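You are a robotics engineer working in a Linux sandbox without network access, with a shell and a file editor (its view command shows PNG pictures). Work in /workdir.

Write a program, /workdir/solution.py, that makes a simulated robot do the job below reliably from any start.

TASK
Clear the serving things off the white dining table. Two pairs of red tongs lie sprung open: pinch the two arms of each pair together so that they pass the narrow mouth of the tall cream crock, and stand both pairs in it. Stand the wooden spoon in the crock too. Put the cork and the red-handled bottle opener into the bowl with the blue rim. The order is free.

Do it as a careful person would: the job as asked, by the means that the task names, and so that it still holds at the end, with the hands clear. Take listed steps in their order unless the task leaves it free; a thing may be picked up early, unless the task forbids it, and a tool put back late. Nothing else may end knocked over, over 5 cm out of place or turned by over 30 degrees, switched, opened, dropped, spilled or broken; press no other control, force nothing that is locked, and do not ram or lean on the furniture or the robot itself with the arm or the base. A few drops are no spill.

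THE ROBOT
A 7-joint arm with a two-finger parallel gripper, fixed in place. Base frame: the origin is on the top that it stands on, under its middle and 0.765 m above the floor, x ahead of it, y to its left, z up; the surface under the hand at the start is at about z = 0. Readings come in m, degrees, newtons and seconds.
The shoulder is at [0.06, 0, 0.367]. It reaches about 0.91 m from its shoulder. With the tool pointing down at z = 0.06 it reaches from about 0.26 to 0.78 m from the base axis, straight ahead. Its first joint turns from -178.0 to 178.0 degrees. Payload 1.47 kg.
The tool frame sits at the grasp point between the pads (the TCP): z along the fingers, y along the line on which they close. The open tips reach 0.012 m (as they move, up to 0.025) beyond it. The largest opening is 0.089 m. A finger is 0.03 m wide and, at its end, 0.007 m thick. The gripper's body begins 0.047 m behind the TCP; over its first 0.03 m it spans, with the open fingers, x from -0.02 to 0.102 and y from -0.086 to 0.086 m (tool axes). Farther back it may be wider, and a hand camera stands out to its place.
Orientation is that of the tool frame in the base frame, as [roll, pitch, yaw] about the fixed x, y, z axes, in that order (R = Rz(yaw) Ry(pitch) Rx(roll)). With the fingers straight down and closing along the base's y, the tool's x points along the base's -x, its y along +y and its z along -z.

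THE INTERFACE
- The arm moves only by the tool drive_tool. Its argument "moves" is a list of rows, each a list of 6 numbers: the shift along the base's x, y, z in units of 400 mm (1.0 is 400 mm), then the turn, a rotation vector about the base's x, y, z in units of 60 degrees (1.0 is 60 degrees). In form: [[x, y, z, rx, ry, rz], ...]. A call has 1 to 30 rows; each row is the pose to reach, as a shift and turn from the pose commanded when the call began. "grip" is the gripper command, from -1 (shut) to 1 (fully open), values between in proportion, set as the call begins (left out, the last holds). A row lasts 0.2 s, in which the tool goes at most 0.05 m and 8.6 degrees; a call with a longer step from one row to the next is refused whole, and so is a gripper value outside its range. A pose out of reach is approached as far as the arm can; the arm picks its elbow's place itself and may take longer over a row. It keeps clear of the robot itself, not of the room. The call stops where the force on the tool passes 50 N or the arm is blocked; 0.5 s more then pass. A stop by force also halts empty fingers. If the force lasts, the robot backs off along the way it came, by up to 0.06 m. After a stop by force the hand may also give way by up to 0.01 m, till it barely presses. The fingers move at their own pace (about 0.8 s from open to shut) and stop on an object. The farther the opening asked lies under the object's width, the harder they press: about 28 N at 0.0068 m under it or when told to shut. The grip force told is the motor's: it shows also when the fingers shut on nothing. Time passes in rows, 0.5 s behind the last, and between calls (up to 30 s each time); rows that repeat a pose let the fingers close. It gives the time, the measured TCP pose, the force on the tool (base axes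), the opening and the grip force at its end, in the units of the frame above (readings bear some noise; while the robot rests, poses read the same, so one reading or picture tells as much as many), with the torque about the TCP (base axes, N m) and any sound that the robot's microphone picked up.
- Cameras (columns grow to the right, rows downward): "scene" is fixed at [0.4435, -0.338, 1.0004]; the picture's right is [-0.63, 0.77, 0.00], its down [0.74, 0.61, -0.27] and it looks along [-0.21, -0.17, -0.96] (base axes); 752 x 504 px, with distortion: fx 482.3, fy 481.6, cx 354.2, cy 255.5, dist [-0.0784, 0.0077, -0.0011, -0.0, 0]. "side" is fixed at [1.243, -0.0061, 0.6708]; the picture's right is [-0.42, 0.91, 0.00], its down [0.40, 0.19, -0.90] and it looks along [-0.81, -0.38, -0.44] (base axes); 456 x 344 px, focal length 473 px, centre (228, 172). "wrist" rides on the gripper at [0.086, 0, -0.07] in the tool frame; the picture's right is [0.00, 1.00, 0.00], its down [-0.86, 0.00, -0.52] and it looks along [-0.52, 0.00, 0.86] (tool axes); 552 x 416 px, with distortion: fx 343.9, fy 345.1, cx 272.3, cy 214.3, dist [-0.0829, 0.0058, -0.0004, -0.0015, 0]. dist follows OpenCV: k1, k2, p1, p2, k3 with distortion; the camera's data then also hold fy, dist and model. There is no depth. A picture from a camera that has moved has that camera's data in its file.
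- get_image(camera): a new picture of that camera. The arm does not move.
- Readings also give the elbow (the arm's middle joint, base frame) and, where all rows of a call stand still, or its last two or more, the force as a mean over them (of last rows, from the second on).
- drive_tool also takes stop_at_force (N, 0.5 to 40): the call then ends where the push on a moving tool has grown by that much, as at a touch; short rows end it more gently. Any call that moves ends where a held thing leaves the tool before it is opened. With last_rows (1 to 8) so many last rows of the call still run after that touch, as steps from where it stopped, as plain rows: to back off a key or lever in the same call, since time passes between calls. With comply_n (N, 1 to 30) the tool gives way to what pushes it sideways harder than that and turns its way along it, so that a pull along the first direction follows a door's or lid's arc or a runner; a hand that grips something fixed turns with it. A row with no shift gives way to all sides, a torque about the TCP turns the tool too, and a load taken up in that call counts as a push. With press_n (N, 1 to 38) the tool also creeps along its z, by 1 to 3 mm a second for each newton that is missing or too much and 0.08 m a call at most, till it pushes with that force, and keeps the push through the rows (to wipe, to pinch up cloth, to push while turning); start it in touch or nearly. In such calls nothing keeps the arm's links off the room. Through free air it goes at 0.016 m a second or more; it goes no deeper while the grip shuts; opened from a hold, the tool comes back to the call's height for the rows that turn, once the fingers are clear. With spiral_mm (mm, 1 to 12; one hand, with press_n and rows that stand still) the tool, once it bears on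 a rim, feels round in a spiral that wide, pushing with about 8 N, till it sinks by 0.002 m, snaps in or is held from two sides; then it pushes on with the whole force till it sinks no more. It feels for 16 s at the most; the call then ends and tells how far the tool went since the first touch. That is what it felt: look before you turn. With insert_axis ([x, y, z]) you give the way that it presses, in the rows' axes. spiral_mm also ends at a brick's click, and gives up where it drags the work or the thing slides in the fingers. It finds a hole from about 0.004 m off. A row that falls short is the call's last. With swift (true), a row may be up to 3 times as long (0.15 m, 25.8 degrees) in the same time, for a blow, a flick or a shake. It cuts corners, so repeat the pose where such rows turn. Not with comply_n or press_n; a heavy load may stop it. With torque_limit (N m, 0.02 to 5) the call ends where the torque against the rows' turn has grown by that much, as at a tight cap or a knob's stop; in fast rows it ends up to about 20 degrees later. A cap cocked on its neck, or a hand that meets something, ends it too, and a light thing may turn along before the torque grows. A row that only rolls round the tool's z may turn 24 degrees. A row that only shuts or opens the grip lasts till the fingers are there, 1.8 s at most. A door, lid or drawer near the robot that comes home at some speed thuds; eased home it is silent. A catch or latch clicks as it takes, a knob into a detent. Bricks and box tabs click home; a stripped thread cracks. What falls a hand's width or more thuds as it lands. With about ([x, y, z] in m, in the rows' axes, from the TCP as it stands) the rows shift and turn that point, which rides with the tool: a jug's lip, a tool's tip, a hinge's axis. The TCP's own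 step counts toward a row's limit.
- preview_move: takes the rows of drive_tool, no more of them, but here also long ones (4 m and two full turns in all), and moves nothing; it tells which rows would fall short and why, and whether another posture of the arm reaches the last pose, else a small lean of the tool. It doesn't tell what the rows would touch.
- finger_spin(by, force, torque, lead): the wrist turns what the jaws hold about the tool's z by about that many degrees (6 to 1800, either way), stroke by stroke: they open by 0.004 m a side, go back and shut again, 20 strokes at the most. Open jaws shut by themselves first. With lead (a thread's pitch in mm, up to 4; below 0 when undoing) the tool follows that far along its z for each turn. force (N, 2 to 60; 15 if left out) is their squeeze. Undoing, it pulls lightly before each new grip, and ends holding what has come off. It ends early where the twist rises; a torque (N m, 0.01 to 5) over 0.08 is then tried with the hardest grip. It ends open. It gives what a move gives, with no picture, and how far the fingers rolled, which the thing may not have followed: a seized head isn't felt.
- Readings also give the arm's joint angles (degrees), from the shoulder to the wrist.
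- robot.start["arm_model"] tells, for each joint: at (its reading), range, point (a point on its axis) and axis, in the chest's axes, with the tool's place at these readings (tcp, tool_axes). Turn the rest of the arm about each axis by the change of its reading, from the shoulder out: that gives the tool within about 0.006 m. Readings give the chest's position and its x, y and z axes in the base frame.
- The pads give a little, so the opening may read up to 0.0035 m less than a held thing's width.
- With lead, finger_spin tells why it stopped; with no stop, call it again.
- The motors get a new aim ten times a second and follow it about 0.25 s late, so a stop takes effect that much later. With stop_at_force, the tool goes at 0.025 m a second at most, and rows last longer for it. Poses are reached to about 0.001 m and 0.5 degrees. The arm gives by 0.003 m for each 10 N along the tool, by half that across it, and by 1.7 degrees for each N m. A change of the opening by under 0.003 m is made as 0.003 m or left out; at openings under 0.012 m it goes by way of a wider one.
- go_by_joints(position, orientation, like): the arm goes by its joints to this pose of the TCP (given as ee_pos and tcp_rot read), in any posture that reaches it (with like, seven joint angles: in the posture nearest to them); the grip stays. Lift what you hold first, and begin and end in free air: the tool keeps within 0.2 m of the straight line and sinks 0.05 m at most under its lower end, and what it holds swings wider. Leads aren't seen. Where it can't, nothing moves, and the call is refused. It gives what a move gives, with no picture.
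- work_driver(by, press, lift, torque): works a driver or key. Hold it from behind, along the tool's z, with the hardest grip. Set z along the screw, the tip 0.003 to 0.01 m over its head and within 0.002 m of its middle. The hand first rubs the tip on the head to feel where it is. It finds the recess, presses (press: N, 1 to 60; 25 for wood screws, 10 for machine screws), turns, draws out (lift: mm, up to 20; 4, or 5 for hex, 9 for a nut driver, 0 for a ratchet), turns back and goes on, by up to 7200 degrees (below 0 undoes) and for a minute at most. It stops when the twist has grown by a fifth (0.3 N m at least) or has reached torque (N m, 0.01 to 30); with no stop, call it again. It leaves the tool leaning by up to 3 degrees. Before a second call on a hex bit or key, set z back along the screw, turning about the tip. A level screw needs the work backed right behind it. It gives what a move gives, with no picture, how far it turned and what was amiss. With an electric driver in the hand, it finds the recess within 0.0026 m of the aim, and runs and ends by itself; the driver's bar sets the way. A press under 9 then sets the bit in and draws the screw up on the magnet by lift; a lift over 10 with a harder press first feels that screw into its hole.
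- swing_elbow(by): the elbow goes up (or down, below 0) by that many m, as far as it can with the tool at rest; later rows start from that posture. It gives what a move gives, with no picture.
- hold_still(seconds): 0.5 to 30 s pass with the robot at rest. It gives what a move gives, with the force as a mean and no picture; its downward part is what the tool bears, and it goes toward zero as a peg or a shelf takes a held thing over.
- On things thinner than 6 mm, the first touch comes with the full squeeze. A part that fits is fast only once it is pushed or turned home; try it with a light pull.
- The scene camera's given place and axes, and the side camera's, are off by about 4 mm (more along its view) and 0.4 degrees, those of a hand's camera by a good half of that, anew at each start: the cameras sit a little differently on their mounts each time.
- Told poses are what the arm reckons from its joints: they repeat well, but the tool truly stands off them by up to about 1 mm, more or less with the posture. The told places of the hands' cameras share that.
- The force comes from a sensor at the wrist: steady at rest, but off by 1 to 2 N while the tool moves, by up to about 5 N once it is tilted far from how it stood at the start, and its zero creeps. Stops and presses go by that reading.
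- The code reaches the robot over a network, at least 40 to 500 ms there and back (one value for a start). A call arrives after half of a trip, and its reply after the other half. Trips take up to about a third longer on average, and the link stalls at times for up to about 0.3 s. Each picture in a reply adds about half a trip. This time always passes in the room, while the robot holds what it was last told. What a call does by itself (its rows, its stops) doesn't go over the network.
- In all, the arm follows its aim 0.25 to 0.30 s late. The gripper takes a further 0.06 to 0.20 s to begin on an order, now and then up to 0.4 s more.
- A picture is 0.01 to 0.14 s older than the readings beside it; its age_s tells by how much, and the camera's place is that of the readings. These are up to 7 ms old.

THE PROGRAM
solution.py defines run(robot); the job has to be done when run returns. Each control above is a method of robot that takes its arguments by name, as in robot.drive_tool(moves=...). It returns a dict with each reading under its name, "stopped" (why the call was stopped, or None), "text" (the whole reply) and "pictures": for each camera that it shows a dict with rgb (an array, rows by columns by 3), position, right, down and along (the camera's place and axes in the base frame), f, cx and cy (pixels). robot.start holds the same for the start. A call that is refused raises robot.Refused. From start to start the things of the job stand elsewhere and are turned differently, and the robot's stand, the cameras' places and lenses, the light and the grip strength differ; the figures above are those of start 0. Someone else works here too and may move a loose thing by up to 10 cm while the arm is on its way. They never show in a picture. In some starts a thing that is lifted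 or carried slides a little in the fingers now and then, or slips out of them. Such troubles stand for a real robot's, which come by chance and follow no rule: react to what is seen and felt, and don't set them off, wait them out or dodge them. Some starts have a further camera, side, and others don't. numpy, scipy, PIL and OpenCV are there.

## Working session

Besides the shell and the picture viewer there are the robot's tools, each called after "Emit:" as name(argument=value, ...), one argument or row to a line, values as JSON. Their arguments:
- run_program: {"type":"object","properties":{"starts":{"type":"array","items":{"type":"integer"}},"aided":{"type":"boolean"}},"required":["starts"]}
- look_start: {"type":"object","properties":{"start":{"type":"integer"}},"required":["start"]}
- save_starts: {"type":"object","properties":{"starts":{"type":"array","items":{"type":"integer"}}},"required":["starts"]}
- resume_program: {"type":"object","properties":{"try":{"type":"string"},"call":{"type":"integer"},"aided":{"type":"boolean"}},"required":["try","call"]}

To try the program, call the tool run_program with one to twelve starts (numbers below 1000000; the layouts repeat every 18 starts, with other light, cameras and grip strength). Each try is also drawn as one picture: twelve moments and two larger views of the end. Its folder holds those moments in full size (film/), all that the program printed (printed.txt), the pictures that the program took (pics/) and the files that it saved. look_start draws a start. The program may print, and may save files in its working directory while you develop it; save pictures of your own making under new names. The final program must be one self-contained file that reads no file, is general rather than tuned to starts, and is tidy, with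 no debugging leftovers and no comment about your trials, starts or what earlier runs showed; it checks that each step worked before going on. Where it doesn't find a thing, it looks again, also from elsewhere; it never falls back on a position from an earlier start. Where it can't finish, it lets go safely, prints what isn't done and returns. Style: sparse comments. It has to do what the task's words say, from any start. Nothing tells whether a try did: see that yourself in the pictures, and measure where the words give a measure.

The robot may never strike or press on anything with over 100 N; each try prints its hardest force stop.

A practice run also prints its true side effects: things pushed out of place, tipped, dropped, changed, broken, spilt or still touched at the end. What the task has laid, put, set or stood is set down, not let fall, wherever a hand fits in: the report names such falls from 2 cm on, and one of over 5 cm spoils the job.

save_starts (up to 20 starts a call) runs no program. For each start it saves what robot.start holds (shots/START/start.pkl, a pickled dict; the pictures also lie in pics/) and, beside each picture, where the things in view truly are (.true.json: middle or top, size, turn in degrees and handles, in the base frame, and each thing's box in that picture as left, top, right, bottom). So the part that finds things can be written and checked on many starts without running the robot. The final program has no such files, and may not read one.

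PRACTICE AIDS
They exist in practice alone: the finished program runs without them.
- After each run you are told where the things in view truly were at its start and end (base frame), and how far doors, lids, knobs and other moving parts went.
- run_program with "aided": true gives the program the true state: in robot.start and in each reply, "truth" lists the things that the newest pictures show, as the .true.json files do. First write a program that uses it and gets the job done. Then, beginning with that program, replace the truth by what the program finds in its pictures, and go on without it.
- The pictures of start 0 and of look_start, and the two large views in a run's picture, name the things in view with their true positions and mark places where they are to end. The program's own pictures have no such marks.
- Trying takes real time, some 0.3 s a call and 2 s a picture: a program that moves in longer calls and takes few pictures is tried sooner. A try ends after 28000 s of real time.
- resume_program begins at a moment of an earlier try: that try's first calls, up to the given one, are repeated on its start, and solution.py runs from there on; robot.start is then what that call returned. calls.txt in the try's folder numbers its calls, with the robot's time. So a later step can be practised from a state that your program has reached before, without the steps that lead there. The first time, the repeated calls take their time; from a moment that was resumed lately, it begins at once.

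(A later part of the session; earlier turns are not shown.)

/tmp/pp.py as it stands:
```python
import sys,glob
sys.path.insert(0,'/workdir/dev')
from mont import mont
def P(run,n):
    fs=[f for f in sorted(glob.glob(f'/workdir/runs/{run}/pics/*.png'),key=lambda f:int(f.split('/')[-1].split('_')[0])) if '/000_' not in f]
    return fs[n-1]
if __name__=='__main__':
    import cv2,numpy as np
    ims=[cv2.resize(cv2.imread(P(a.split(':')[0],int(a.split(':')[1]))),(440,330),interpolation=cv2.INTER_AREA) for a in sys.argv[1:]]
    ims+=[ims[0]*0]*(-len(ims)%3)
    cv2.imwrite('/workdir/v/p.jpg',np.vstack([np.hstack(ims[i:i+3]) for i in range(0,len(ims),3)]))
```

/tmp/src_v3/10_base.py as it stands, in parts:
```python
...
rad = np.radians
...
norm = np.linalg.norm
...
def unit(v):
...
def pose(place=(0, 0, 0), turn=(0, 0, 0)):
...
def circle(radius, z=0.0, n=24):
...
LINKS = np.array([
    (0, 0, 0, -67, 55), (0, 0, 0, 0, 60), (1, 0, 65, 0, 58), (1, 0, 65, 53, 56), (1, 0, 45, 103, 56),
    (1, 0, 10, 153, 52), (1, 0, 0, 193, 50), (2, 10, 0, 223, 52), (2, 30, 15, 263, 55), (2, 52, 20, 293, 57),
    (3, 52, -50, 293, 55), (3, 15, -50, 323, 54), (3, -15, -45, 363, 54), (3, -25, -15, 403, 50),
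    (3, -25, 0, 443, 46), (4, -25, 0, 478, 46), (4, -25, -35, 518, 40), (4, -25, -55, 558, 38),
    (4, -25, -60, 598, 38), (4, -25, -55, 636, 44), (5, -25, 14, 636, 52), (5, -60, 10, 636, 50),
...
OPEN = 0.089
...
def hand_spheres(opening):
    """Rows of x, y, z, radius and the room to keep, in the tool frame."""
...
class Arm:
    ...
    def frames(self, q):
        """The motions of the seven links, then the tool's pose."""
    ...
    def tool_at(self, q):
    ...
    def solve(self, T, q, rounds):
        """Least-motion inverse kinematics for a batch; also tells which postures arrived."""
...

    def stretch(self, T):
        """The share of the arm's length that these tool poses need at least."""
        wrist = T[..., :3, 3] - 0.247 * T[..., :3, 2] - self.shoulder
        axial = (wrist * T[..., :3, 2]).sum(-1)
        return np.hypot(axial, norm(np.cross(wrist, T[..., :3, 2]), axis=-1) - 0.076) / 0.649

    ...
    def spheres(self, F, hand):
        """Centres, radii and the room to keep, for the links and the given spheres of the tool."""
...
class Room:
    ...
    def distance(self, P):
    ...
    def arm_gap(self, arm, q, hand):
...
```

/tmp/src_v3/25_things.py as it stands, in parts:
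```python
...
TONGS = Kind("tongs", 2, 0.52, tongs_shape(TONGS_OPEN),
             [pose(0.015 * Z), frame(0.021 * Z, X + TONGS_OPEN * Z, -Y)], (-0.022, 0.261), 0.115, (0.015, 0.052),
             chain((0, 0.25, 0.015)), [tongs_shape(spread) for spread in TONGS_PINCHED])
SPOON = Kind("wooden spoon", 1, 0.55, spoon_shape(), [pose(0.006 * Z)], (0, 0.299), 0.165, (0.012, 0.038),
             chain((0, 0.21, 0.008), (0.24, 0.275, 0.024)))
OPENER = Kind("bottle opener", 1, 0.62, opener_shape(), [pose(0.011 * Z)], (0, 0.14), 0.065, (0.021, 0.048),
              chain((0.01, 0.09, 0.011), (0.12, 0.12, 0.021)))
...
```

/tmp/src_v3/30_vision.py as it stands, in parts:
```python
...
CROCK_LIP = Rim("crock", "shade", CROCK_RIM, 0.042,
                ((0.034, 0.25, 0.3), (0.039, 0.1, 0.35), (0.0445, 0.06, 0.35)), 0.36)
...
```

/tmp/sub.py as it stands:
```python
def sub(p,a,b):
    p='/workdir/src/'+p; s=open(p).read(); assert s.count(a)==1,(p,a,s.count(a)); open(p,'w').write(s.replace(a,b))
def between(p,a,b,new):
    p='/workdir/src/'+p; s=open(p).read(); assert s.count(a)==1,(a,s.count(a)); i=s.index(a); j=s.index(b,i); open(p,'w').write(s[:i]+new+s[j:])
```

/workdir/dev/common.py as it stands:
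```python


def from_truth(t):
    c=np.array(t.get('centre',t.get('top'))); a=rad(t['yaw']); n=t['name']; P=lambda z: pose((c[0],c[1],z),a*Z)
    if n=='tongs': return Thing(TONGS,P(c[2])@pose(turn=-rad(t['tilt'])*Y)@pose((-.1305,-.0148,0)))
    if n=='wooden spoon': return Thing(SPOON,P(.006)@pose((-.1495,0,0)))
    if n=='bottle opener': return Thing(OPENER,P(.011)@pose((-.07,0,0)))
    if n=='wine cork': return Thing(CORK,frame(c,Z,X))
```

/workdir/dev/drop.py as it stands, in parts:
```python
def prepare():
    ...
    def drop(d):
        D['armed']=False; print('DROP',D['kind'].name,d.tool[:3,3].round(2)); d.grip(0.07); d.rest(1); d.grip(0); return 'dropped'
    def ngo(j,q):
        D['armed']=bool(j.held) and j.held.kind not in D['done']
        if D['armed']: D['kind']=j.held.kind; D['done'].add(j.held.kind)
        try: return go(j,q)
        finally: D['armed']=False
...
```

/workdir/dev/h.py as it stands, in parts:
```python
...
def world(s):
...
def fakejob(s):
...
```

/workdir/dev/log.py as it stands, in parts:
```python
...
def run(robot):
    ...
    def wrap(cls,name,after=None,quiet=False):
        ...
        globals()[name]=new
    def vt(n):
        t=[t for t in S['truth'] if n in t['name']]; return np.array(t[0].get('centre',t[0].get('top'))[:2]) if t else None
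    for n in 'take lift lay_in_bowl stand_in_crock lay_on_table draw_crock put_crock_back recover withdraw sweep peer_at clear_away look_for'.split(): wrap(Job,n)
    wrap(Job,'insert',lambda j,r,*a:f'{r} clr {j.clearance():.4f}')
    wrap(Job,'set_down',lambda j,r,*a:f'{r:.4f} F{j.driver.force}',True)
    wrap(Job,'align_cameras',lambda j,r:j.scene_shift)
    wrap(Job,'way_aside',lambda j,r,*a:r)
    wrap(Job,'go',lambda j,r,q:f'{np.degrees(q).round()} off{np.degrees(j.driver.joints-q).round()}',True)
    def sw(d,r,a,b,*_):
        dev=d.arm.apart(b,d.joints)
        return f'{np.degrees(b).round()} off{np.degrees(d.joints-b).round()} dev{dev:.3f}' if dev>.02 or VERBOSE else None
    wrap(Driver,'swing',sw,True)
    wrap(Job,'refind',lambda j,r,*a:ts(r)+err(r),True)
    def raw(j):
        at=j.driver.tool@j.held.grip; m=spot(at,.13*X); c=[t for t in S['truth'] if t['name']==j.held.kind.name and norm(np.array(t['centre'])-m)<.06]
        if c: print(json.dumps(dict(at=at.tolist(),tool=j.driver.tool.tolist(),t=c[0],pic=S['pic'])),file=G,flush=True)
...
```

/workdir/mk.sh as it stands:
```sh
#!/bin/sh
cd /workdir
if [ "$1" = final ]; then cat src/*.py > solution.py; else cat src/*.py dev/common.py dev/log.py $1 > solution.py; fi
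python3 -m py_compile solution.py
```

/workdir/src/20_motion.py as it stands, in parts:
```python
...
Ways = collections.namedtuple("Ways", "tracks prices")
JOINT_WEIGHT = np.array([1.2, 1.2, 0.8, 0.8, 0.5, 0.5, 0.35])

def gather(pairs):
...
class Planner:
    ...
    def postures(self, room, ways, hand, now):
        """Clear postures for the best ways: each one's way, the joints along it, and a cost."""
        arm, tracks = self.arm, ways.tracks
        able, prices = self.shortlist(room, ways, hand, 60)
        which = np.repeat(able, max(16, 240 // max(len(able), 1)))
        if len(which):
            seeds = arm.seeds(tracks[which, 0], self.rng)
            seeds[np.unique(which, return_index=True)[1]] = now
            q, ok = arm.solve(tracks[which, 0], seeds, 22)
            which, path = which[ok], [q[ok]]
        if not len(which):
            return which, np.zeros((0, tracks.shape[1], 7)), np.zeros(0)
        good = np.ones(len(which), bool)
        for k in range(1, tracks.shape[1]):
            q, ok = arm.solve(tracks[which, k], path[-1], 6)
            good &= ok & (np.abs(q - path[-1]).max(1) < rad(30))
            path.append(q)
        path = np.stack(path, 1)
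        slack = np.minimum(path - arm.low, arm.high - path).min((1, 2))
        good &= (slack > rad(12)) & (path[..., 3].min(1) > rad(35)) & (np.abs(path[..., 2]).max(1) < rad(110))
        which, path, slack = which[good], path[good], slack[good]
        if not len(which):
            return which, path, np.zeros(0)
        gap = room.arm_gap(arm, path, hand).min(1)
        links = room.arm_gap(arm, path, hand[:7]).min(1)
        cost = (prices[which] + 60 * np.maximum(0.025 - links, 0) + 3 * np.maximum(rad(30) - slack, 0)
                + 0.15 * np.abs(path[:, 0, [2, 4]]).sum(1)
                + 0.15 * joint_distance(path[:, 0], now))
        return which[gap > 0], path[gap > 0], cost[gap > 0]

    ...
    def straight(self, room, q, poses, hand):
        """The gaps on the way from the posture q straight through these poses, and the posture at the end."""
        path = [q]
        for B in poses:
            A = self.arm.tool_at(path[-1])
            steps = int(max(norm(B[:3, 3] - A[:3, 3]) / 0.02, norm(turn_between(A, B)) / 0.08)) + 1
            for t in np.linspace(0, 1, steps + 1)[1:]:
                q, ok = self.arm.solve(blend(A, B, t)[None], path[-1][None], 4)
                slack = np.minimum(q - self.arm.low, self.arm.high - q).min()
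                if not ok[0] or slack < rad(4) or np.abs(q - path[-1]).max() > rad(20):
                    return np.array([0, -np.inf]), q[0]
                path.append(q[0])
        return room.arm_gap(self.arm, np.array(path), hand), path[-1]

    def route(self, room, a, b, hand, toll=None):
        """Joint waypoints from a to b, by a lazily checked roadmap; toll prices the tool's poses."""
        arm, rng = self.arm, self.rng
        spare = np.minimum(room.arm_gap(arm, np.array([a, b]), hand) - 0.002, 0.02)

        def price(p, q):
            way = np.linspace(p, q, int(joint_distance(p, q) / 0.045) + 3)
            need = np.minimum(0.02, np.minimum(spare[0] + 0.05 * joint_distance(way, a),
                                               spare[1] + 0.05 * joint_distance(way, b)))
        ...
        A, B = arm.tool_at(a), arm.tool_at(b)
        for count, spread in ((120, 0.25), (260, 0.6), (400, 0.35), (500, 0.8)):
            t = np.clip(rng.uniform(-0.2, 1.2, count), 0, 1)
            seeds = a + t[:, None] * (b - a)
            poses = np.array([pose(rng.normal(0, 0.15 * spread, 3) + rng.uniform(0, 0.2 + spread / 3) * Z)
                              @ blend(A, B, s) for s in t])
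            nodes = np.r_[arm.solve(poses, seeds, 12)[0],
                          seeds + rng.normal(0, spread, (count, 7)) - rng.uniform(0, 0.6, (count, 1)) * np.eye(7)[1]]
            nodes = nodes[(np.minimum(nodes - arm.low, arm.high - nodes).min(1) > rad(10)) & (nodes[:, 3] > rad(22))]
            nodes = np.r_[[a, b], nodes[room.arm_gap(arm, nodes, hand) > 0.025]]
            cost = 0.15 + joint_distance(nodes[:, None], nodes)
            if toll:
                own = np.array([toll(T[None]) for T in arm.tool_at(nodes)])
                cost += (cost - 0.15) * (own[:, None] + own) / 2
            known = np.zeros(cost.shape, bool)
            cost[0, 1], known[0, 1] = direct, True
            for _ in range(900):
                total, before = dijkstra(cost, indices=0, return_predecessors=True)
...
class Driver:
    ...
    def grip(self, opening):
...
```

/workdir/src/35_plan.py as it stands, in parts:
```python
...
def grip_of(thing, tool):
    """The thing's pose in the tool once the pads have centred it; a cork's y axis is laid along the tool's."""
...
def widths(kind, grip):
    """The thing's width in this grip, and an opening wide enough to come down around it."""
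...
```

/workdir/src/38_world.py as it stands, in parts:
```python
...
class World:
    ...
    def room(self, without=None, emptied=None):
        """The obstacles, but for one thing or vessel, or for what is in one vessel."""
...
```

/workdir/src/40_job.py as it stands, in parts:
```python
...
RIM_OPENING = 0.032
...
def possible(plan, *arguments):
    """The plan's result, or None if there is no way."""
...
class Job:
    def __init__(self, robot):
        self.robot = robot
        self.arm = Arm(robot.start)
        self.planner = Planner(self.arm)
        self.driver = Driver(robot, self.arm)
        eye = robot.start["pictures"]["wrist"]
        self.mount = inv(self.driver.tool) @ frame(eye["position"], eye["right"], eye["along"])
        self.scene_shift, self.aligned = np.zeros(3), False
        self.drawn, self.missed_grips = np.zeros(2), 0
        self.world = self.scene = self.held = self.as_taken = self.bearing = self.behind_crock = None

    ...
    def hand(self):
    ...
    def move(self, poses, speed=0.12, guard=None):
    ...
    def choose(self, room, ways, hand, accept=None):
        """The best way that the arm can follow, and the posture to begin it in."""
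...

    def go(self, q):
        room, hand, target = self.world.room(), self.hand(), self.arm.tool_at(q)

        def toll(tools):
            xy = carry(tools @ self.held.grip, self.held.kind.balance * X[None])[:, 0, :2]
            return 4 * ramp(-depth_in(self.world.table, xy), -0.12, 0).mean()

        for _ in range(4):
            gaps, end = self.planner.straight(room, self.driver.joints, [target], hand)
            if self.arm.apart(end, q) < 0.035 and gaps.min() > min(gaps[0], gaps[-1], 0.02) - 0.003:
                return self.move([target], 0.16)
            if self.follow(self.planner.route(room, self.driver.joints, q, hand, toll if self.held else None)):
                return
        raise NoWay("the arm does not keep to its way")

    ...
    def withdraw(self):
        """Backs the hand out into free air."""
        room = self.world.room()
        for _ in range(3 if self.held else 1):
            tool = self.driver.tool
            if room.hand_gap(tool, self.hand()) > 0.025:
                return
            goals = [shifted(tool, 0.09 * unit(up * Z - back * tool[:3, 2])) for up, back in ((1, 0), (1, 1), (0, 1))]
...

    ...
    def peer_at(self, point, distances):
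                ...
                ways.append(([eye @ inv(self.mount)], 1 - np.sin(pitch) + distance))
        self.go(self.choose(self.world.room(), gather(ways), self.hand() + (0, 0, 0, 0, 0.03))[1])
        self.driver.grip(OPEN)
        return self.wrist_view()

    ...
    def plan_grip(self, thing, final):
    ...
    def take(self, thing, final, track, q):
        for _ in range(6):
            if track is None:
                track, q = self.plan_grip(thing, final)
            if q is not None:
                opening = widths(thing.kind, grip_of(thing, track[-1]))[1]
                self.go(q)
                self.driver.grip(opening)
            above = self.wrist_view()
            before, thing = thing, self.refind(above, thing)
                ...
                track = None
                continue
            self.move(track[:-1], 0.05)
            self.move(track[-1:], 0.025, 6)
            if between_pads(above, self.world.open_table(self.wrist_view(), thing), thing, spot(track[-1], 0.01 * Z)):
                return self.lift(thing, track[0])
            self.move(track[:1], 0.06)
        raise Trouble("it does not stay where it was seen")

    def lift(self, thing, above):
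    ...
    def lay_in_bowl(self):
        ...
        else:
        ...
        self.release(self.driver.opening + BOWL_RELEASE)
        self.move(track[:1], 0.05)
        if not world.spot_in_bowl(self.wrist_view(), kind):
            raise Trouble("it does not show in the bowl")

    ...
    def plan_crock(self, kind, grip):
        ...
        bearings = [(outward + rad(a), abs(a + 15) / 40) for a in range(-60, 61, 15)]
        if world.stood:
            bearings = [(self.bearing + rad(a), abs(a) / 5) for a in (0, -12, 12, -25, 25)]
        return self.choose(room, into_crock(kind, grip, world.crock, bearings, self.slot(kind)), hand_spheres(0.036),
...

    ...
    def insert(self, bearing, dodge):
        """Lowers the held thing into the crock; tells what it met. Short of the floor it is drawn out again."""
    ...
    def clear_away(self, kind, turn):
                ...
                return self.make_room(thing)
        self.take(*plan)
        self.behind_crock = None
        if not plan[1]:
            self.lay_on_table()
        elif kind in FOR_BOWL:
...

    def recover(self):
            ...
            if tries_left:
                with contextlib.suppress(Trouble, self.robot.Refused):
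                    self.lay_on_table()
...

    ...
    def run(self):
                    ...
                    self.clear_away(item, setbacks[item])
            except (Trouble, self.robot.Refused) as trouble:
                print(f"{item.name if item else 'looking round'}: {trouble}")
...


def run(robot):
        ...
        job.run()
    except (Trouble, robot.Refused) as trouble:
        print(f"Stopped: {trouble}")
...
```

```bash
cd /workdir && cat > /tmp/c1.py <<'EOF'
exec(open('/workdir/dev/h.py').read())
j=fakejob(15); w=j.world; arm=j.arm; w.loose=[]; w.clutter=w.clutter[:0]; w.vessels[CROCK_LIP]=np.array([.339,-.535])
for stood in ([],[SPOON,TONGS]):
  w.stood=stood; room=w.room()
  for name,q in (('stop',[-86,35,13,103,8,63,31]),('goal',[-88,38,16,105,7,59,33]),('2nd',[-71,37,-3,105,20,61,25])):
    for op in (.0696,.052):
        c,r,k=arm.spheres(arm.frames(rad(q)),hand_spheres(op)); d=np.minimum(room.tree.query(c)[0],room.distance(c))-r; d[:5]=9; i=np.argsort(d)[:3]
        print(len(stood),name,op,arm.tool_at(rad(q))[:3,3].round(3),[(int(x)-len(LINKS),round(d[x],3),c[x].round(2).tolist()) for x in i[:2]])
EOF
python3 /tmp/c1.py; sed -n 140,145p runs/031_start267/calls.txt; python3 - <<'EOF'
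import sys; sys.path.insert(0,'/tmp')
from pp import P
import cv2,numpy as np
cv2.imwrite('/workdir/v/p.jpg',np.hstack([cv2.imread(P('031_start267',n))[150:504,100:600] for n in (34,35)]))
EOF
```

```text
0 stop 0.0696 [ 0.238 -0.454  0.129] [(25, np.float64(-0.002), [0.28, -0.49, 0.17]), (26, np.float64(0.01), [0.27, -0.49, 0.18])]
0 stop 0.052 [ 0.238 -0.454  0.129] [(25, np.float64(0.005), [0.28, -0.49, 0.16]), (26, np.float64(0.014), [0.27, -0.49, 0.18])]
0 goal 0.0696 [ 0.246 -0.442  0.099] [(25, np.float64(-0.001), [0.29, -0.48, 0.14]), (26, np.float64(0.003), [0.28, -0.48, 0.15])]
0 goal 0.052 [ 0.246 -0.442  0.099] [(25, np.float64(0.008), [0.28, -0.47, 0.13]), (26, np.float64(0.008), [0.28, -0.48, 0.15])]
0 2nd 0.0696 [ 0.245 -0.438  0.095] [(25, np.float64(0.002), [0.29, -0.48, 0.13]), (26, np.float64(0.006), [0.28, -0.48, 0.15])]
0 2nd 0.052 [ 0.245 -0.438  0.095] [(26, np.float64(0.01), [0.28, -0.48, 0.15]), (25, np.float64(0.01), [0.28, -0.47, 0.13])]
2 stop 0.0696 [ 0.238 -0.454  0.129] [(25, np.float64(-0.002), [0.28, -0.49, 0.17]), (26, np.float64(0.01), [0.27, -0.49, 0.18])]
2 stop 0.052 [ 0.238 -0.454  0.129] [(25, np.float64(0.005), [0.28, -0.49, 0.16]), (0, np.float64(0.012), [0.23, -0.51, 0.25])]
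2 goal 0.0696 [ 0.246 -0.442  0.099] [(25, np.float64(-0.001), [0.29, -0.48, 0.14]), (26, np.float64(0.003), [0.28, -0.48, 0.15])]
2 goal 0.052 [ 0.246 -0.442  0.099] [(25, np.float64(0.008), [0.28, -0.47, 0.13]), (26, np.float64(0.008), [0.28, -0.48, 0.15])]
2 2nd 0.0696 [ 0.245 -0.438  0.095] [(25, np.float64(0.002), [0.29, -0.48, 0.13]), (26, np.float64(0.006), [0.28, -0.48, 0.15])]
2 2nd 0.052 [ 0.245 -0.438  0.095] [(26, np.float64(0.01), [0.28, -0.48, 0.15]), (25, np.float64(0.01), [0.28, -0.47, 0.13])]
140 295.5 s go_by_joints
141 296.8 s go_by_joints
142 298.1 s go_by_joints
143 299.4 s go_by_joints
144 303.9 s drive_tool
145 305.2 s go_by_joints
```

View /workdir/v/p.jpg

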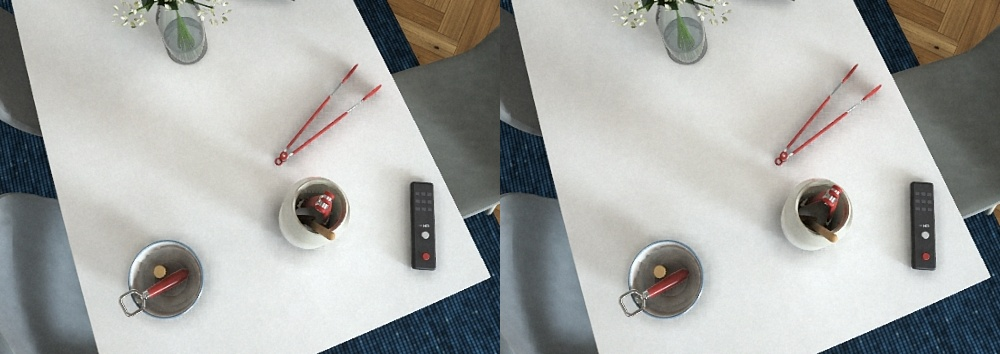

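```bash
cd /workdir && cat > /tmp/e6.py <<'EOF'
exec(open('/tmp/sub.py').read())
J='40_job.py'
sub('20_motion.py',"    def route(self",'''    def standoff(self, room, q, hand):
        """The posture with ample room, or with the most, to which a short straight move leads from q."""
        arm, tool, lengths = self.arm, self.arm.tool_at(q), 0.02 * np.arange(7)
        directions = unit(np.r_[[Z, -tool[:3, 2]], circle(1, 1, 8), circle(1, 0.2, 8)])
        path, able = [np.tile(q, (len(directions), 1))], [np.ones(len(directions), bool)]
        for length in lengths[1:]:
            step, ok = arm.solve(np.array([pose(length * way) @ tool for way in directions]), path[-1], 5)
            ok &= (np.abs(step - path[-1]).max(1) < rad(12)) & (arm.slack(step) > rad(10))
            path.append(step)
            able.append(able[-1] & ok)
        gaps = room.arm_gap(arm, np.array(path), hand)
        worth = np.where(able & (np.minimum.accumulate(gaps) > gaps[0] - 0.002),
                         np.minimum(gaps, AMPLE) - 0.04 * lengths[:, None], -np.inf)
        step, way = np.unravel_index(worth.argmax(), worth.shape)
        return path[step][way] if step else q

    def route(self''')
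sub('10_base.py',"    def stretch(self",'''    def slack(self, q):
        """How far the joints are from their limits."""
        return np.minimum(q - self.low, self.high - q).min(-1)

    def stretch(self''')
sub('20_motion.py',"np.minimum(path - arm.low, arm.high - path).min((1, 2))","arm.slack(path).min(1)")
sub('20_motion.py',"""                slack = np.minimum(q - self.arm.low, self.arm.high - q).min()
                if not ok[0] or slack < rad(4) or""","""                if not ok[0] or self.arm.slack(q[0]) < rad(4) or""")
sub('20_motion.py',"(np.minimum(nodes - arm.low, arm.high - nodes).min(1) > rad(10))","(arm.slack(nodes) > rad(10))")
sub('20_motion.py',"JOINT_WEIGHT = ","AMPLE = 0.025\nJOINT_WEIGHT = ")
sub('20_motion.py',"hand) > 0.025]]","hand) > AMPLE]]")
sub(J,"self.hand()) > 0.025:","self.hand()) > AMPLE:")
sub(J,"""    def go(self, q):
        room, hand, target""",'''    def go(self, q, opening=None):
        """Goes to this posture: quickly where there is ample room, feeling its way where there is not."""
        room, now = self.world.room(), self.driver.joints
        start = self.planner.standoff(room, now, self.hand())
        if start is not now:
            self.move([self.arm.tool_at(start)], 0.025, 10)
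        if opening:
            self.driver.grip(opening)
        end = self.planner.standoff(room, q, self.hand())
        self.travel(end)
        if end is not q:
            self.move([self.arm.tool_at(q)], 0.025, 8)

    def travel(self, q):
        room, hand, target''')
sub(J,"""        self.go(self.choose(self.world.room(), gather(ways), self.hand() + (0, 0, 0, 0, 0.03))[1])
        self.driver.grip(OPEN)
""","""        self.go(self.choose(self.world.room(), gather(ways), hand_spheres(OPEN) + (0, 0, 0, 0, AMPLE))[1], OPEN)
""")
sub(J,"""                self.go(q)
                self.driver.grip(opening)
""","""                self.go(q, opening)
""")
sub(J,"""            self.move(track[:-1], 0.05)
            self.move(track[-1:], 0.025, 6)
""","""            self.move(track[[0, -1]], 0.025, 6)
""")
sub(J,"""        self.go(q)
        driver.grip(RIM_OPENING)
""","""        self.go(q, RIM_OPENING)
""")
sub(J,"""        self.move(track[:1], 0.05)
        self.move(track[1:3], 0.025, 4)
""","""        self.move(track[:3], 0.025, 4)
""")
s=open('/workdir/dev/log.py').read()
s=s.replace("wrap(Job,'go',lambda j,r,q:f'{np.degrees(q).round()} off{np.degrees(j.driver.joints-q).round()}',True)",
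"wrap(Job,'go',lambda j,r,q,*_:f'{np.degrees(q).round()} off{np.degrees(j.driver.joints-q).round()}',True)\n    wrap(Planner,'standoff',lambda p,r,room,q,h:None if r is q else f'{norm((p.arm.tool_at(r)-p.arm.tool_at(q))[:3,3]):.2f} gaps {room.arm_gap(p.arm,np.array([q,r]),h).round(3)}',True)")
open('/workdir/dev/log.py','w').write(s)
s=open('/workdir/dev/drop.py').read().replace("def ngo(j,q):","def ngo(j,q,*a):").replace("go(j,q)\n","go(j,q,*a)\n"); open('/workdir/dev/drop.py','w').write(s)
EOF
python3 /tmp/e6.py; ./mk.sh; cat > /tmp/f3.py <<'EOF'
exec(open('/workdir/dev/h.py').read())
for s in map(int,sys.argv[1:]):
    j=fakejob(s); w=j.world; arm=j.arm; all_=list(w.loose); out=[]
    for t in all_:
        if t.kind is OPENER and s%2: continue
        w.loose=list(all_); w.stood=[SPOON]*(t.kind is TONGS)
        p=possible(j.plan_grip,t,True) or possible(j.plan_grip,t,False)
        if not p: continue
        track,q=p; h=hand_spheres(widths(t.kind,grip_of(t,track[-1]))[1]); room=w.room(); c=time.process_time(); r=j.planner.standoff(room,q,h)
        out.append(f'{t.kind.name[:3]} {norm((arm.tool_at(r)-arm.tool_at(q))[:3,3]):.2f} {(room.arm_gap(arm,np.array([q,r]),h)*1e3).round()}')
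    print(s,out,f'{time.process_time()-c:.2f}s',flush=True)
EOF
export OMP_NUM_THREADS=1 OPENBLAS_NUM_THREADS=1; (python3 /tmp/f3.py 12 15 2 3 & python3 /tmp/f3.py 6 14 5 8; wait) 2>&1 | tail
```

```text
                         ~~~~~~^^^^^^^^^^^^^^^^^^
  File "/workdir/src/40_job.py", line 258, in accept
    and (not final or possible(onward, kind, grip_of(thing, track[-1]))))
                      ~~~~~~~~^^^^^^^^^^^^^^^^^^^^^^^^^^^^^^^^^^^^^^^^^
  File "/workdir/src/40_job.py", line 17, in possible
    return plan(*arguments)
  File "/workdir/src/40_job.py", line 378, in plan_crock
    bearings = [(self.bearing + rad(a), abs(a) / 5) for a in (0, -12, 12, -25, 25)]
                 ~~~~~~~~~~~~~^~~~~~~~
TypeError: unsupported operand type(s) for +: 'NoneType' and 'float'
```

```bash
cd /workdir && cat > /tmp/e7.py <<'EOF'
exec(open('/tmp/sub.py').read())
J='40_job.py'
sub(J,"""        if world.stood:
            bearings""","""        if world.stood and self.bearing is not None:
            bearings""")
sub(J,"""        self.robot = robot
        self.arm = Arm""","""        self.robot = robot
        self.mishaps = (Trouble, robot.Refused, ValueError, cv2.error)
        self.arm = Arm""")
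sub(J,"contextlib.suppress(Trouble, self.robot.Refused)","contextlib.suppress(*self.mishaps)")
sub(J,"except (Trouble, self.robot.Refused) as trouble","except self.mishaps as trouble")
sub(J,"except (Trouble, robot.Refused) as trouble","except job.mishaps as trouble")
EOF
python3 /tmp/e7.py; ./mk.sh; export OMP_NUM_THREADS=1 OPENBLAS_NUM_THREADS=1; (python3 /tmp/f3.py 12 15 2 3 & python3 /tmp/f3.py 6 14 5 8; wait) 2>&1 | tail
```

```text
6 ['bot 0.06 [ 1. 30.]', 'woo 0.00 [38. 38.]', 'ton 0.00 [27. 27.]', 'ton 0.00 [50. 50.]'] 0.02s
12 ['cor 0.02 [17. 27.]', 'bot 0.04 [12. 30.]', 'woo 0.00 [38. 38.]', 'ton 0.00 [50. 50.]', 'ton 0.00 [50. 50.]'] 0.02s
15 ['cor 0.00 [30. 30.]', 'woo 0.02 [24. 26.]', 'ton 0.00 [50. 50.]', 'ton 0.00 [30. 30.]'] 0.03s
14 ['cor 0.00 [40. 40.]', 'bot 0.02 [15. 25.]', 'woo 0.00 [45. 45.]', 'ton 0.00 [50. 50.]', 'ton 0.00 [50. 50.]'] 0.02s
2 ['bot 0.02 [23. 30.]', 'woo 0.00 [26. 26.]', 'ton 0.00 [50. 50.]', 'ton 0.00 [50. 50.]'] 0.02s
5 ['cor 0.02 [ 7. 26.]', 'woo 0.00 [42. 42.]', 'ton 0.00 [50. 50.]', 'ton 0.00 [50. 50.]'] 0.02s
3 ['cor 0.00 [28. 28.]', 'woo 0.00 [28. 28.]', 'ton 0.00 [50. 50.]', 'ton 0.00 [50. 50.]'] 0.01s
8 ['cor 0.00 [38. 38.]', 'bot 0.02 [21. 28.]', 'woo 0.02 [23. 27.]', 'ton 0.00 [50. 50.]', 'ton 0.00 [50. 50.]'] 0.03s
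```

Emit:
run_program(
  starts=[267,272,275,276,282,285,279,281],
  aided=true,
)

```text
start 267: the program ran to its end; ended at 410 s after 197 calls; force stops 0; side effects: none; picture: runs/032_start267/film.png
truly, at the start (base frame, m): wine cork middle [0.489, -0.571, 0.022], turned -121.0 degrees; breakfast bowl middle [0.148, -0.742, 0.033], turned 135.0 degrees; bottle opener middle [-0.007, -0.53, 0.012], turned 135.0 degrees; wooden spoon middle [0.148, -0.544, 0.008], turned -135.0 degrees; crock top [0.339, -0.535, 0.005], turned 109.0 degrees; tongs middle [0.375, -0.311, 0.013], turned -135.0 degrees; tongs middle [0.198, -0.309, 0.015], turned 47.0 degrees; tied bouquet middle [-0.042, -0.297, 0.214], turned 135.0 degrees; glass vase middle [-0.042, -0.297, 0.118], turned 135.0 degrees
truly, at the end (base frame, m): wine cork middle [0.166, -0.722, 0.032], turned -146.0 degrees; breakfast bowl middle [0.15, -0.739, 0.033], turned 131.0 degrees; bottle opener middle [0.17, -0.748, 0.052], turned 157.0 degrees; wooden spoon middle [0.369, -0.546, 0.151], turned -113.0 degrees; crock top [0.343, -0.538, 0.005], turned 115.0 degrees; tongs middle [0.324, -0.541, 0.141], turned 75.0 degrees; tongs middle [0.329, -0.52, 0.14], turned -1.0 degrees; tied bouquet middle [-0.042, -0.297, 0.214], turned 135.0 degrees
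truly, parts that move: remote channel button slides from 0 (shut) to 2 (open) mm: -0 at the start, -0 to -0 on the way, -0 at the end; remote power button slides from 0 (shut) to 2 (open) mm: -0 at the start, -0 to -0 on the way, -0 at the end
All done.

start 272: the program ran to its end; ended at 477 s after 187 calls; force stops 0; side effects: none; picture: runs/032_start272/film.png
truly, at the start (base frame, m): wine cork middle [0.462, -0.721, 0.022], turned 51.0 degrees; breakfast bowl middle [0.219, -0.813, 0.033], turned 135.0 degrees; bottle opener middle [0.064, -0.601, 0.012], turned 135.0 degrees; wooden spoon middle [0.219, -0.615, 0.008], turned -135.0 degrees; tongs middle [0.446, -0.381, 0.013], turned -135.0 degrees; tongs middle [0.318, -0.339, 0.015], turned -135.0 degrees; tied bouquet middle [0.028, -0.368, 0.214], turned 135.0 degrees; glass vase middle [0.028, -0.368, 0.118], turned 135.0 degrees
truly, at the end (base frame, m): wine cork middle [0.218, -0.791, 0.029], turned -20.0 degrees; breakfast bowl middle [0.22, -0.813, 0.033], turned 137.0 degrees; bottle opener middle [0.239, -0.8, 0.052], turned -146.0 degrees; wooden spoon middle [0.42, -0.606, 0.15], turned 176.0 degrees; tongs middle [0.393, -0.576, 0.14], turned -20.0 degrees; tongs middle [0.394, -0.596, 0.141], turned 104.0 degrees; tied bouquet middle [0.028, -0.368, 0.214], turned 135.0 degrees
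truly, parts that move: remote channel button slides from 0 (shut) to 2 (open) mm: -0 at the start, -0 to -0 on the way, -0 at the end; remote power button slides from 0 (shut) to 2 (open) mm: -0 at the start, -0 to -0 on the way, -0 at the end
wooden spoon: the arm cannot get there
All done.

start 275: the program ran to its end; ended at 408 s after 174 calls; force stops 0; side effects: none; picture: runs/032_start275/film.png
truly, at the start (base frame, m): wine cork middle [0.32, -0.464, 0.022], turned -2.0 degrees; breakfast bowl middle [0.148, -0.742, 0.033], turned 135.0 degrees; bottle opener middle [-0.007, -0.53, 0.012], turned 135.0 degrees; wooden spoon middle [0.148, -0.544, 0.008], turned -135.0 degrees; crock top [0.396, -0.537, 0.005], turned -139.0 degrees; tongs middle [0.375, -0.311, 0.013], turned -135.0 degrees; tongs middle [0.247, -0.268, 0.015], turned -135.0 degrees; tied bouquet middle [-0.042, -0.297, 0.214], turned 135.0 degrees; utensil crock middle [0.396, -0.537, 0.101], turned -139.0 degrees
truly, at the end (base frame, m): wine cork middle [0.147, -0.719, 0.033], turned 5.0 degrees; breakfast bowl middle [0.149, -0.742, 0.033], turned 136.0 degrees; bottle opener middle [0.166, -0.738, 0.055], turned -164.0 degrees; wooden spoon middle [0.414, -0.557, 0.153], turned -162.0 degrees; crock top [0.396, -0.537, 0.005], turned -139.0 degrees; tongs middle [0.383, -0.545, 0.142], turned 127.0 degrees; tongs middle [0.381, -0.523, 0.142], turned -91.0 degrees; tied bouquet middle [-0.042, -0.297, 0.214], turned 135.0 degrees; glass vase middle [-0.042, -0.297, 0.118], turned 135.0 degrees
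truly, parts that move: remote channel button slides from 0 (shut) to 2 (open) mm: -0 at the start, -0 to -0 on the way, -0 at the end; remote power button slides from 0 (shut) to 2 (open) mm: -0 at the start, -0 to -0 on the way, -0 at the end
All done.

start 276: the program ran to its end; ended at 503 s after 215 calls; force stops 0; side effects: none; picture: runs/032_start276/film.png
truly, at the start (base frame, m): wine cork middle [0.445, -0.711, 0.022], turned 71.0 degrees; breakfast bowl middle [0.184, -0.778, 0.033], turned 135.0 degrees; bottle opener middle [0.028, -0.566, 0.012], turned 135.0 degrees; wooden spoon middle [0.184, -0.58, 0.008], turned -135.0 degrees; crock top [0.354, -0.636, 0.005], turned 135.0 degrees; tongs middle [0.434, -0.514, 0.015], turned 135.0 degrees; tongs middle [0.283, -0.304, 0.015], turned -135.0 degrees; tied bouquet middle [-0.007, -0.332, 0.214], turned 135.0 degrees; glass vase middle [-0.007, -0.332, 0.118], turned 135.0 degrees
truly, at the end (base frame, m): wine cork middle [0.188, -0.757, 0.032], turned 81.0 degrees; breakfast bowl middle [0.185, -0.779, 0.033], turned 139.0 degrees; bottle opener middle [0.209, -0.778, 0.054], turned -167.0 degrees; wooden spoon middle [0.363, -0.678, 0.152], turned 179.0 degrees; tongs middle [0.346, -0.639, 0.143], turned -158.0 degrees; tongs middle [0.335, -0.665, 0.14], turned 99.0 degrees; tied bouquet middle [-0.007, -0.332, 0.214], turned 135.0 degrees; glass vase middle [-0.007, -0.332, 0.118], turned 135.0 degrees
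truly, parts that move: remote channel button slides from 0 (shut) to 2 (open) mm: -0 at the start, -0 to -0 on the way, -0 at the end; remote power button slides from 0 (shut) to 2 (open) mm: -0 at the start, -0 to -0 on the way, -0 at the end
All done.

start 282: the program ran to its end; ended at 375 s after 165 calls; force stops 0; side effects: none; picture: runs/032_start282/film.png
truly, at the start (base frame, m): wine cork middle [0.409, -0.564, 0.022], turned -79.0 degrees; breakfast bowl middle [0.184, -0.778, 0.033], turned 135.0 degrees; bottle opener middle [0.028, -0.566, 0.012], turned 135.0 degrees; wooden spoon middle [0.184, -0.58, 0.008], turned -135.0 degrees; tongs middle [0.41, -0.346, 0.013], turned -135.0 degrees; tongs middle [0.283, -0.304, 0.015], turned -135.0 degrees; tied bouquet middle [-0.007, -0.332, 0.214], turned 135.0 degrees; glass vase middle [-0.007, -0.332, 0.118], turned 135.0 degrees
truly, at the end (base frame, m): wine cork middle [0.163, -0.768, 0.029], turned -126.0 degrees; breakfast bowl middle [0.184, -0.778, 0.033], turned 135.0 degrees; bottle opener middle [0.181, -0.801, 0.05], turned -107.0 degrees; wooden spoon middle [0.366, -0.656, 0.151], turned 167.0 degrees; tongs middle [0.344, -0.618, 0.141], turned -173.0 degrees; tongs middle [0.341, -0.642, 0.14], turned 97.0 degrees
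truly, parts that move: remote channel button slides from 0 (shut) to 2 (open) mm: -0 at the start, -0 to -0 on the way, -0 at the end; remote power button slides from 0 (shut) to 2 (open) mm: -0 at the start, -0 to -0 on the way, -0 at the end
All done.

start 285: the program ran to its end; ended at 392 s after 195 calls; force stops 0; side effects: none; picture: runs/032_start285/film.png
truly, at the start (base frame, m): wine cork middle [0.489, -0.571, 0.022], turned -121.0 degrees; breakfast bowl middle [0.148, -0.742, 0.033], turned 135.0 degrees; bottle opener middle [-0.007, -0.53, 0.012], turned 135.0 degrees; wooden spoon middle [0.148, -0.544, 0.008], turned -135.0 degrees; crock top [0.339, -0.535, 0.005], turned 109.0 degrees; tongs middle [0.375, -0.311, 0.013], turned -135.0 degrees; tongs middle [0.198, -0.309, 0.015], turned 47.0 degrees; tied bouquet middle [-0.042, -0.297, 0.214], turned 135.0 degrees; glass vase middle [-0.042, -0.297, 0.118], turned 135.0 degrees
truly, at the end (base frame, m): wine cork middle [0.124, -0.73, 0.032], turned -151.0 degrees; breakfast bowl middle [0.144, -0.739, 0.033], turned 135.0 degrees; bottle opener middle [0.13, -0.764, 0.051], turned -121.0 degrees; wooden spoon middle [0.328, -0.559, 0.153], turned 42.0 degrees; tongs middle [0.321, -0.545, 0.14], turned 98.0 degrees; tongs middle [0.322, -0.522, 0.141], turned -73.0 degrees; tied bouquet middle [-0.042, -0.297, 0.214], turned 135.0 degrees
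truly, parts that move: remote channel button slides from 0 (shut) to 2 (open) mm: -0 at the start, -0 to -0 on the way, -0 at the end; remote power button slides from 0 (shut) to 2 (open) mm: -0 at the start, -0 to -0 on the way, -0 at the end
All done.

start 279: the program ran to its end; ended at 322 s after 150 calls; force stops 0; side effects: none; picture: runs/032_start279/film.png
truly, at the start (base frame, m): wine cork middle [0.404, -0.442, 0.022], turned 60.0 degrees; breakfast bowl middle [0.184, -0.778, 0.033], turned 135.0 degrees; bottle opener middle [0.028, -0.566, 0.012], turned 135.0 degrees; wooden spoon middle [0.184, -0.58, 0.008], turned -135.0 degrees; tongs middle [0.41, -0.346, 0.013], turned -135.0 degrees; tongs middle [0.283, -0.304, 0.015], turned -135.0 degrees
truly, at the end (base frame, m): wine cork middle [0.155, -0.773, 0.029], turned 5.0 degrees; breakfast bowl middle [0.179, -0.775, 0.033], turned 136.0 degrees; bottle opener middle [0.166, -0.797, 0.05], turned -122.0 degrees; wooden spoon middle [0.568, -0.632, 0.152], turned 103.0 degrees; tongs middle [0.516, -0.626, 0.142], turned -67.0 degrees; tongs middle [0.537, -0.662, 0.141], turned 142.0 degrees
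truly, parts that move: remote channel button slides from 0 (shut) to 2 (open) mm: -0 at the start, -0 to -0 on the way, -0 at the end; remote power button slides from 0 (shut) to 2 (open) mm: -0 at the start, -0 to -0 on the way, -0 at the end
All done.

start 281: the program ran to its end; ended at 341 s after 152 calls; force stops 0; side effects: none; picture: runs/032_start281/film.png
truly, at the start (base frame, m): wine cork middle [0.211, -0.446, 0.022], turned 55.0 degrees; breakfast bowl middle [0.184, -0.778, 0.033], turned 135.0 degrees; bottle opener middle [0.028, -0.566, 0.012], turned 135.0 degrees; wooden spoon middle [0.184, -0.58, 0.008], turned -135.0 degrees; tongs middle [0.41, -0.346, 0.013], turned -135.0 degrees; tongs middle [0.283, -0.304, 0.015], turned -135.0 degrees; tied bouquet middle [-0.007, -0.332, 0.214], turned 135.0 degrees; glass vase middle [-0.007, -0.332, 0.118], turned 135.0 degrees
truly, at the end (base frame, m): wine cork middle [0.172, -0.756, 0.034], turned 130.0 degrees; breakfast bowl middle [0.184, -0.778, 0.033], turned 135.0 degrees; bottle opener middle [0.172, -0.801, 0.05], turned -118.0 degrees; wooden spoon middle [0.498, -0.62, 0.152], turned 153.0 degrees; tongs middle [0.46, -0.593, 0.14], turned 18.0 degrees; tongs middle [0.47, -0.617, 0.14], turned 116.0 degrees
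truly, parts that move: remote channel button slides from 0 (shut) to 2 (open) mm: -0 at the start, -0 to -0 on the way, -0 at the end; remote power button slides from 0 (shut) to 2 (open) mm: -0 at the start, -0 to -0 on the way, -0 at the end
All done.
```

```bash
cd /workdir && cp -r src /tmp/src_v4; n=$(grep -n '!! ' runs/032_start272/log.txt | head -1 | cut -d: -f1); sed -n "$((n-14)),$((n+8))p" runs/032_start272/log.txt | sed 's/  */ /g' | cut -c1-170; for s in 267 272 275 276 282 285 279 281; do echo -n "$s: "; grep -E -- '-> insert|-> standoff|fell short|REFUSED|^ *[0-9.]+ c[0-9]+ +(lay_on_table|draw_crock)' runs/032_start$s/log.txt | awk '/insert/{printf "%s ",$5} /standoff/{s++} /REFUSED/{r++} /lay_on/{l++} /draw_cr/{d++} /short/{printf "SHORT "} END{print "standoffs",s,"refused",r,"relays",l,"draws",d}'; done; grep -h 'standoff' runs/032_*/log.txt | sed 's/.*gaps //; s/[][]//g' | awk '$2<0.018' | tr '\n' ';'
```

```text
 232.5 c96 -> go [-50. -35. 0. 125. 0. 90. -38.] off[ 2. -0. -1. 0. -1. 0. 1.] 
 232.5 c97 pic 22 scene
 232.5 c97 -> spot_vessel crock True e[-3. 1.] 
 232.5 c97 -> spot_vessel bowl True e[-1. -5.] 
 232.5 c97 -> spot_in_bowl bottle opener True 
 232.5 c97 -> spot_in_bowl cork True 
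 232.5 c97 -> survey lost [] stood [] laid ['bottle opener', 'cork'] clutter 213 | ton e(-10,-7,1d) | ton e(-12,-7,1d) | woo e(-3,-5,1d) cpu3
 232.5 c97 clear_away wooden spoon 0
 232.5 c97 take woode@[ 0.2046 -0.6308 0.006 ] yaw-134.3 el0.0 True . .
 232.5 c98 drive_tool grip p [ 0.2483 -0.2248 0.4677] w 0.0377 F [0.1, 0.8, -0.3]
 238.2 c98 -> standoff 0.04 gaps [0.015 0.025] 
 245.1 c100 -> go [-53. 42. -14. 102. -23. 32. -90.] off[-2. -0. 2. 0. -2. 0. 1.] 
 245.1 c101 pic 23 wrist
 245.1 c101 -> refind woode@[ 0.2075 -0.6315 0.006 ] yaw-134.9 el0.0 e(-1,-6,0d) 
 245.1 c101 !! take NoWay the arm cannot get there
 245.1 c101 !! clear_away NoWay the arm cannot get there
 245.1 c101 recover
 245.1 c101 withdraw
 254.6 c103 -> go [-50. -35. 0. 125. 0. 90. -94.] off[ 3. -0. -2. 0. -2. 0. 1.] 
 254.6 c104 pic 24 scene
 254.6 c104 -> spot_vessel crock True [ 0.4036 -0.5839] 
 254.6 c104 -> spot_vessel bowl True e[-1. -5.] 
 254.6 c104 -> spot_in_bowl bottle opener True 
267: floor floor floor standoffs 5 refused  relays 1 draws 
272: floor floor floor standoffs 7 refused 1 relays  draws 2
275: floor floor floor standoffs 12 refused  relays  draws 
276: floor floor floor standoffs 10 refused 1 relays 1 draws 2
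282: floor floor floor standoffs 8 refused  relays  draws 
285: floor floor floor standoffs 8 refused 5 relays 1 draws 
279: floor floor floor standoffs 4 refused  relays  draws 
281: floor floor floor standoffs 6 refused  relays  draws 
```

```bash
cd /workdir && awk '$1>254 && $1<310' runs/032_start272/log.txt | grep -v -E 'spot_in|pic ' | sed 's/  */ /g' | cut -c1-150 | head -24; grep -E 'align_cam|-> spot_vessel' runs/032_start272/log.txt | head -7 | sed 's/  */ /g'; grep -h REFUSED runs/03[12]_*/log.txt | sed 's/.*REFUSED//' | sort | uniq -c
```

```text
 254.6 c103 -> go [-50. -35. 0. 125. 0. 90. -94.] off[ 3. -0. -2. 0. -2. 0. 1.] 
 254.6 c104 -> spot_vessel crock True [ 0.4036 -0.5839] 
 254.6 c104 -> spot_vessel bowl True e[-1. -5.] 
 254.6 c104 -> survey lost [] stood [] laid ['bottle opener', 'cork'] clutter 212 | ton e(-10,-7,1d) | ton e(-12,-7,1d) | woo e(-3,-5,1d) cpu3
 254.6 c104 clear_away wooden spoon 2
 254.6 c104 take woode@[ 0.2046 -0.6309 0.006 ] yaw-134.3 el0.0 True . .
 254.6 c105 drive_tool grip p [ 0.2484 -0.2249 0.4679] w 0.0377 F [-0.6, 1.0, -0.1]
 259.9 c105 -> standoff 0.04 gaps [0.015 0.025] 
 266.6 c107 -> go [-50. 42. -17. 103. -18. 31. -93.] off[-4. -1. 4. -0. -5. 1. 3.] 
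 266.6 c108 -> refind woode@[ 0.2066 -0.6327 0.006 ] yaw-134.9 el0.0 e(-1,-7,0d) 
 271.5 c110 between_pads True e(-1,-7,0d)
 271.5 c110 lift woode@[ 0.2066 -0.6327 0.006 ] yaw-134.9 el0.0 .
 271.5 c111 drive_tool grip p [ 0.2671 -0.572 0.0294] w 0.012 F [-1.0, 0.7, -0.2]
 276.6 c112 stand_in_crock
 276.6 c113 in_hand q0.96
 276.6 c113 -> find_grip st[ 0.0841 -0.0014 0.026 ] ax[-0.924 -0.002 0.383] 
 276.6 c113 -> standoff 0.04 gaps [0.012 0.026] 
 286.6 c118 REFUSED go_by_joints it found no way there; nothing moved
 289.9 c120 -> go [-24. 14. 4. 109. 88. -48. -64.] off[-0. 0. 0. 0. -0. -0. 0.] 
 289.9 c121 in_hand q0.78
 289.9 c121 -> find_grip st[ 0.0799 -0.0031 0.0237] ax[-0.853 -0.018 0.521] 
 289.9 c121 -> spot_vessel crock True e[-1. -0.] 
 289.9 c121 insert -1.3008 .
 297.6 c124 in_hand q0.81
 8.5 c5 -> spot_vessel crock True [ 0.4014 -0.5818] 
 8.5 c5 -> spot_vessel bowl True e[ 1. -6.] 
 8.5 c5 align_cameras
 22.1 c11 -> spot_vessel crock True e[-0. -2.] 
 28.0 c14 -> spot_vessel bowl True e[-3. -1.] 
 28.0 c14 -> align_cameras [-0.002 0.002 0. ] 
 34.1 c16 -> spot_vessel crock True [ 0.3998 -0.5803] 
     13  go_by_joints it found no way there; nothing moved
```

```bash
cd /workdir && cat > /tmp/e8.py <<'EOF'
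exec(open('/tmp/sub.py').read())
J='40_job.py'
sub(J,"""        for _ in range(6):
            if track is None:
                track, q = self.plan_grip(thing, final)
""",'''        """Picks the thing up; tells whether this grip can take it straight to its place."""
        for _ in range(6):
            if track is None:
                plan = final and possible(self.plan_grip, thing, True)
                final, (track, q) = bool(plan), plan or self.plan_grip(thing, False)
''')
sub(J,"""                return self.lift(thing, track[0])
""","""                self.lift(thing, track[0])
                return final
""")
sub(J,"""        self.take(*plan)
        self.behind_crock = None
        if not plan[1]:
""","""        final = self.take(*plan)
        self.behind_crock = None
        if not final:
""")
EOF
python3 /tmp/e8.py; ./mk.sh final; awk 'length>120' solution.py; python3 -m pyflakes solution.py 2>&1 | head; python3 - <<'EOF'
import ast,re,collections
s=open('/workdir/solution.py').read(); t=ast.parse(s)
names=[n.name for n in ast.walk(t) if isinstance(n,(ast.FunctionDef,ast.ClassDef))]+[x.id for n in t.body if isinstance(n,ast.Assign) for x in ast.walk(n.targets[0]) if isinstance(x,ast.Name)]
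print([n for n in names if len(re.findall(r'\b'+n+r'\b',s))<2], len(s.splitlines()))
EOF
cp solution.py /tmp/final_v2.py
```

```text
python3.13: No module named pyflakes
[] 1941
```

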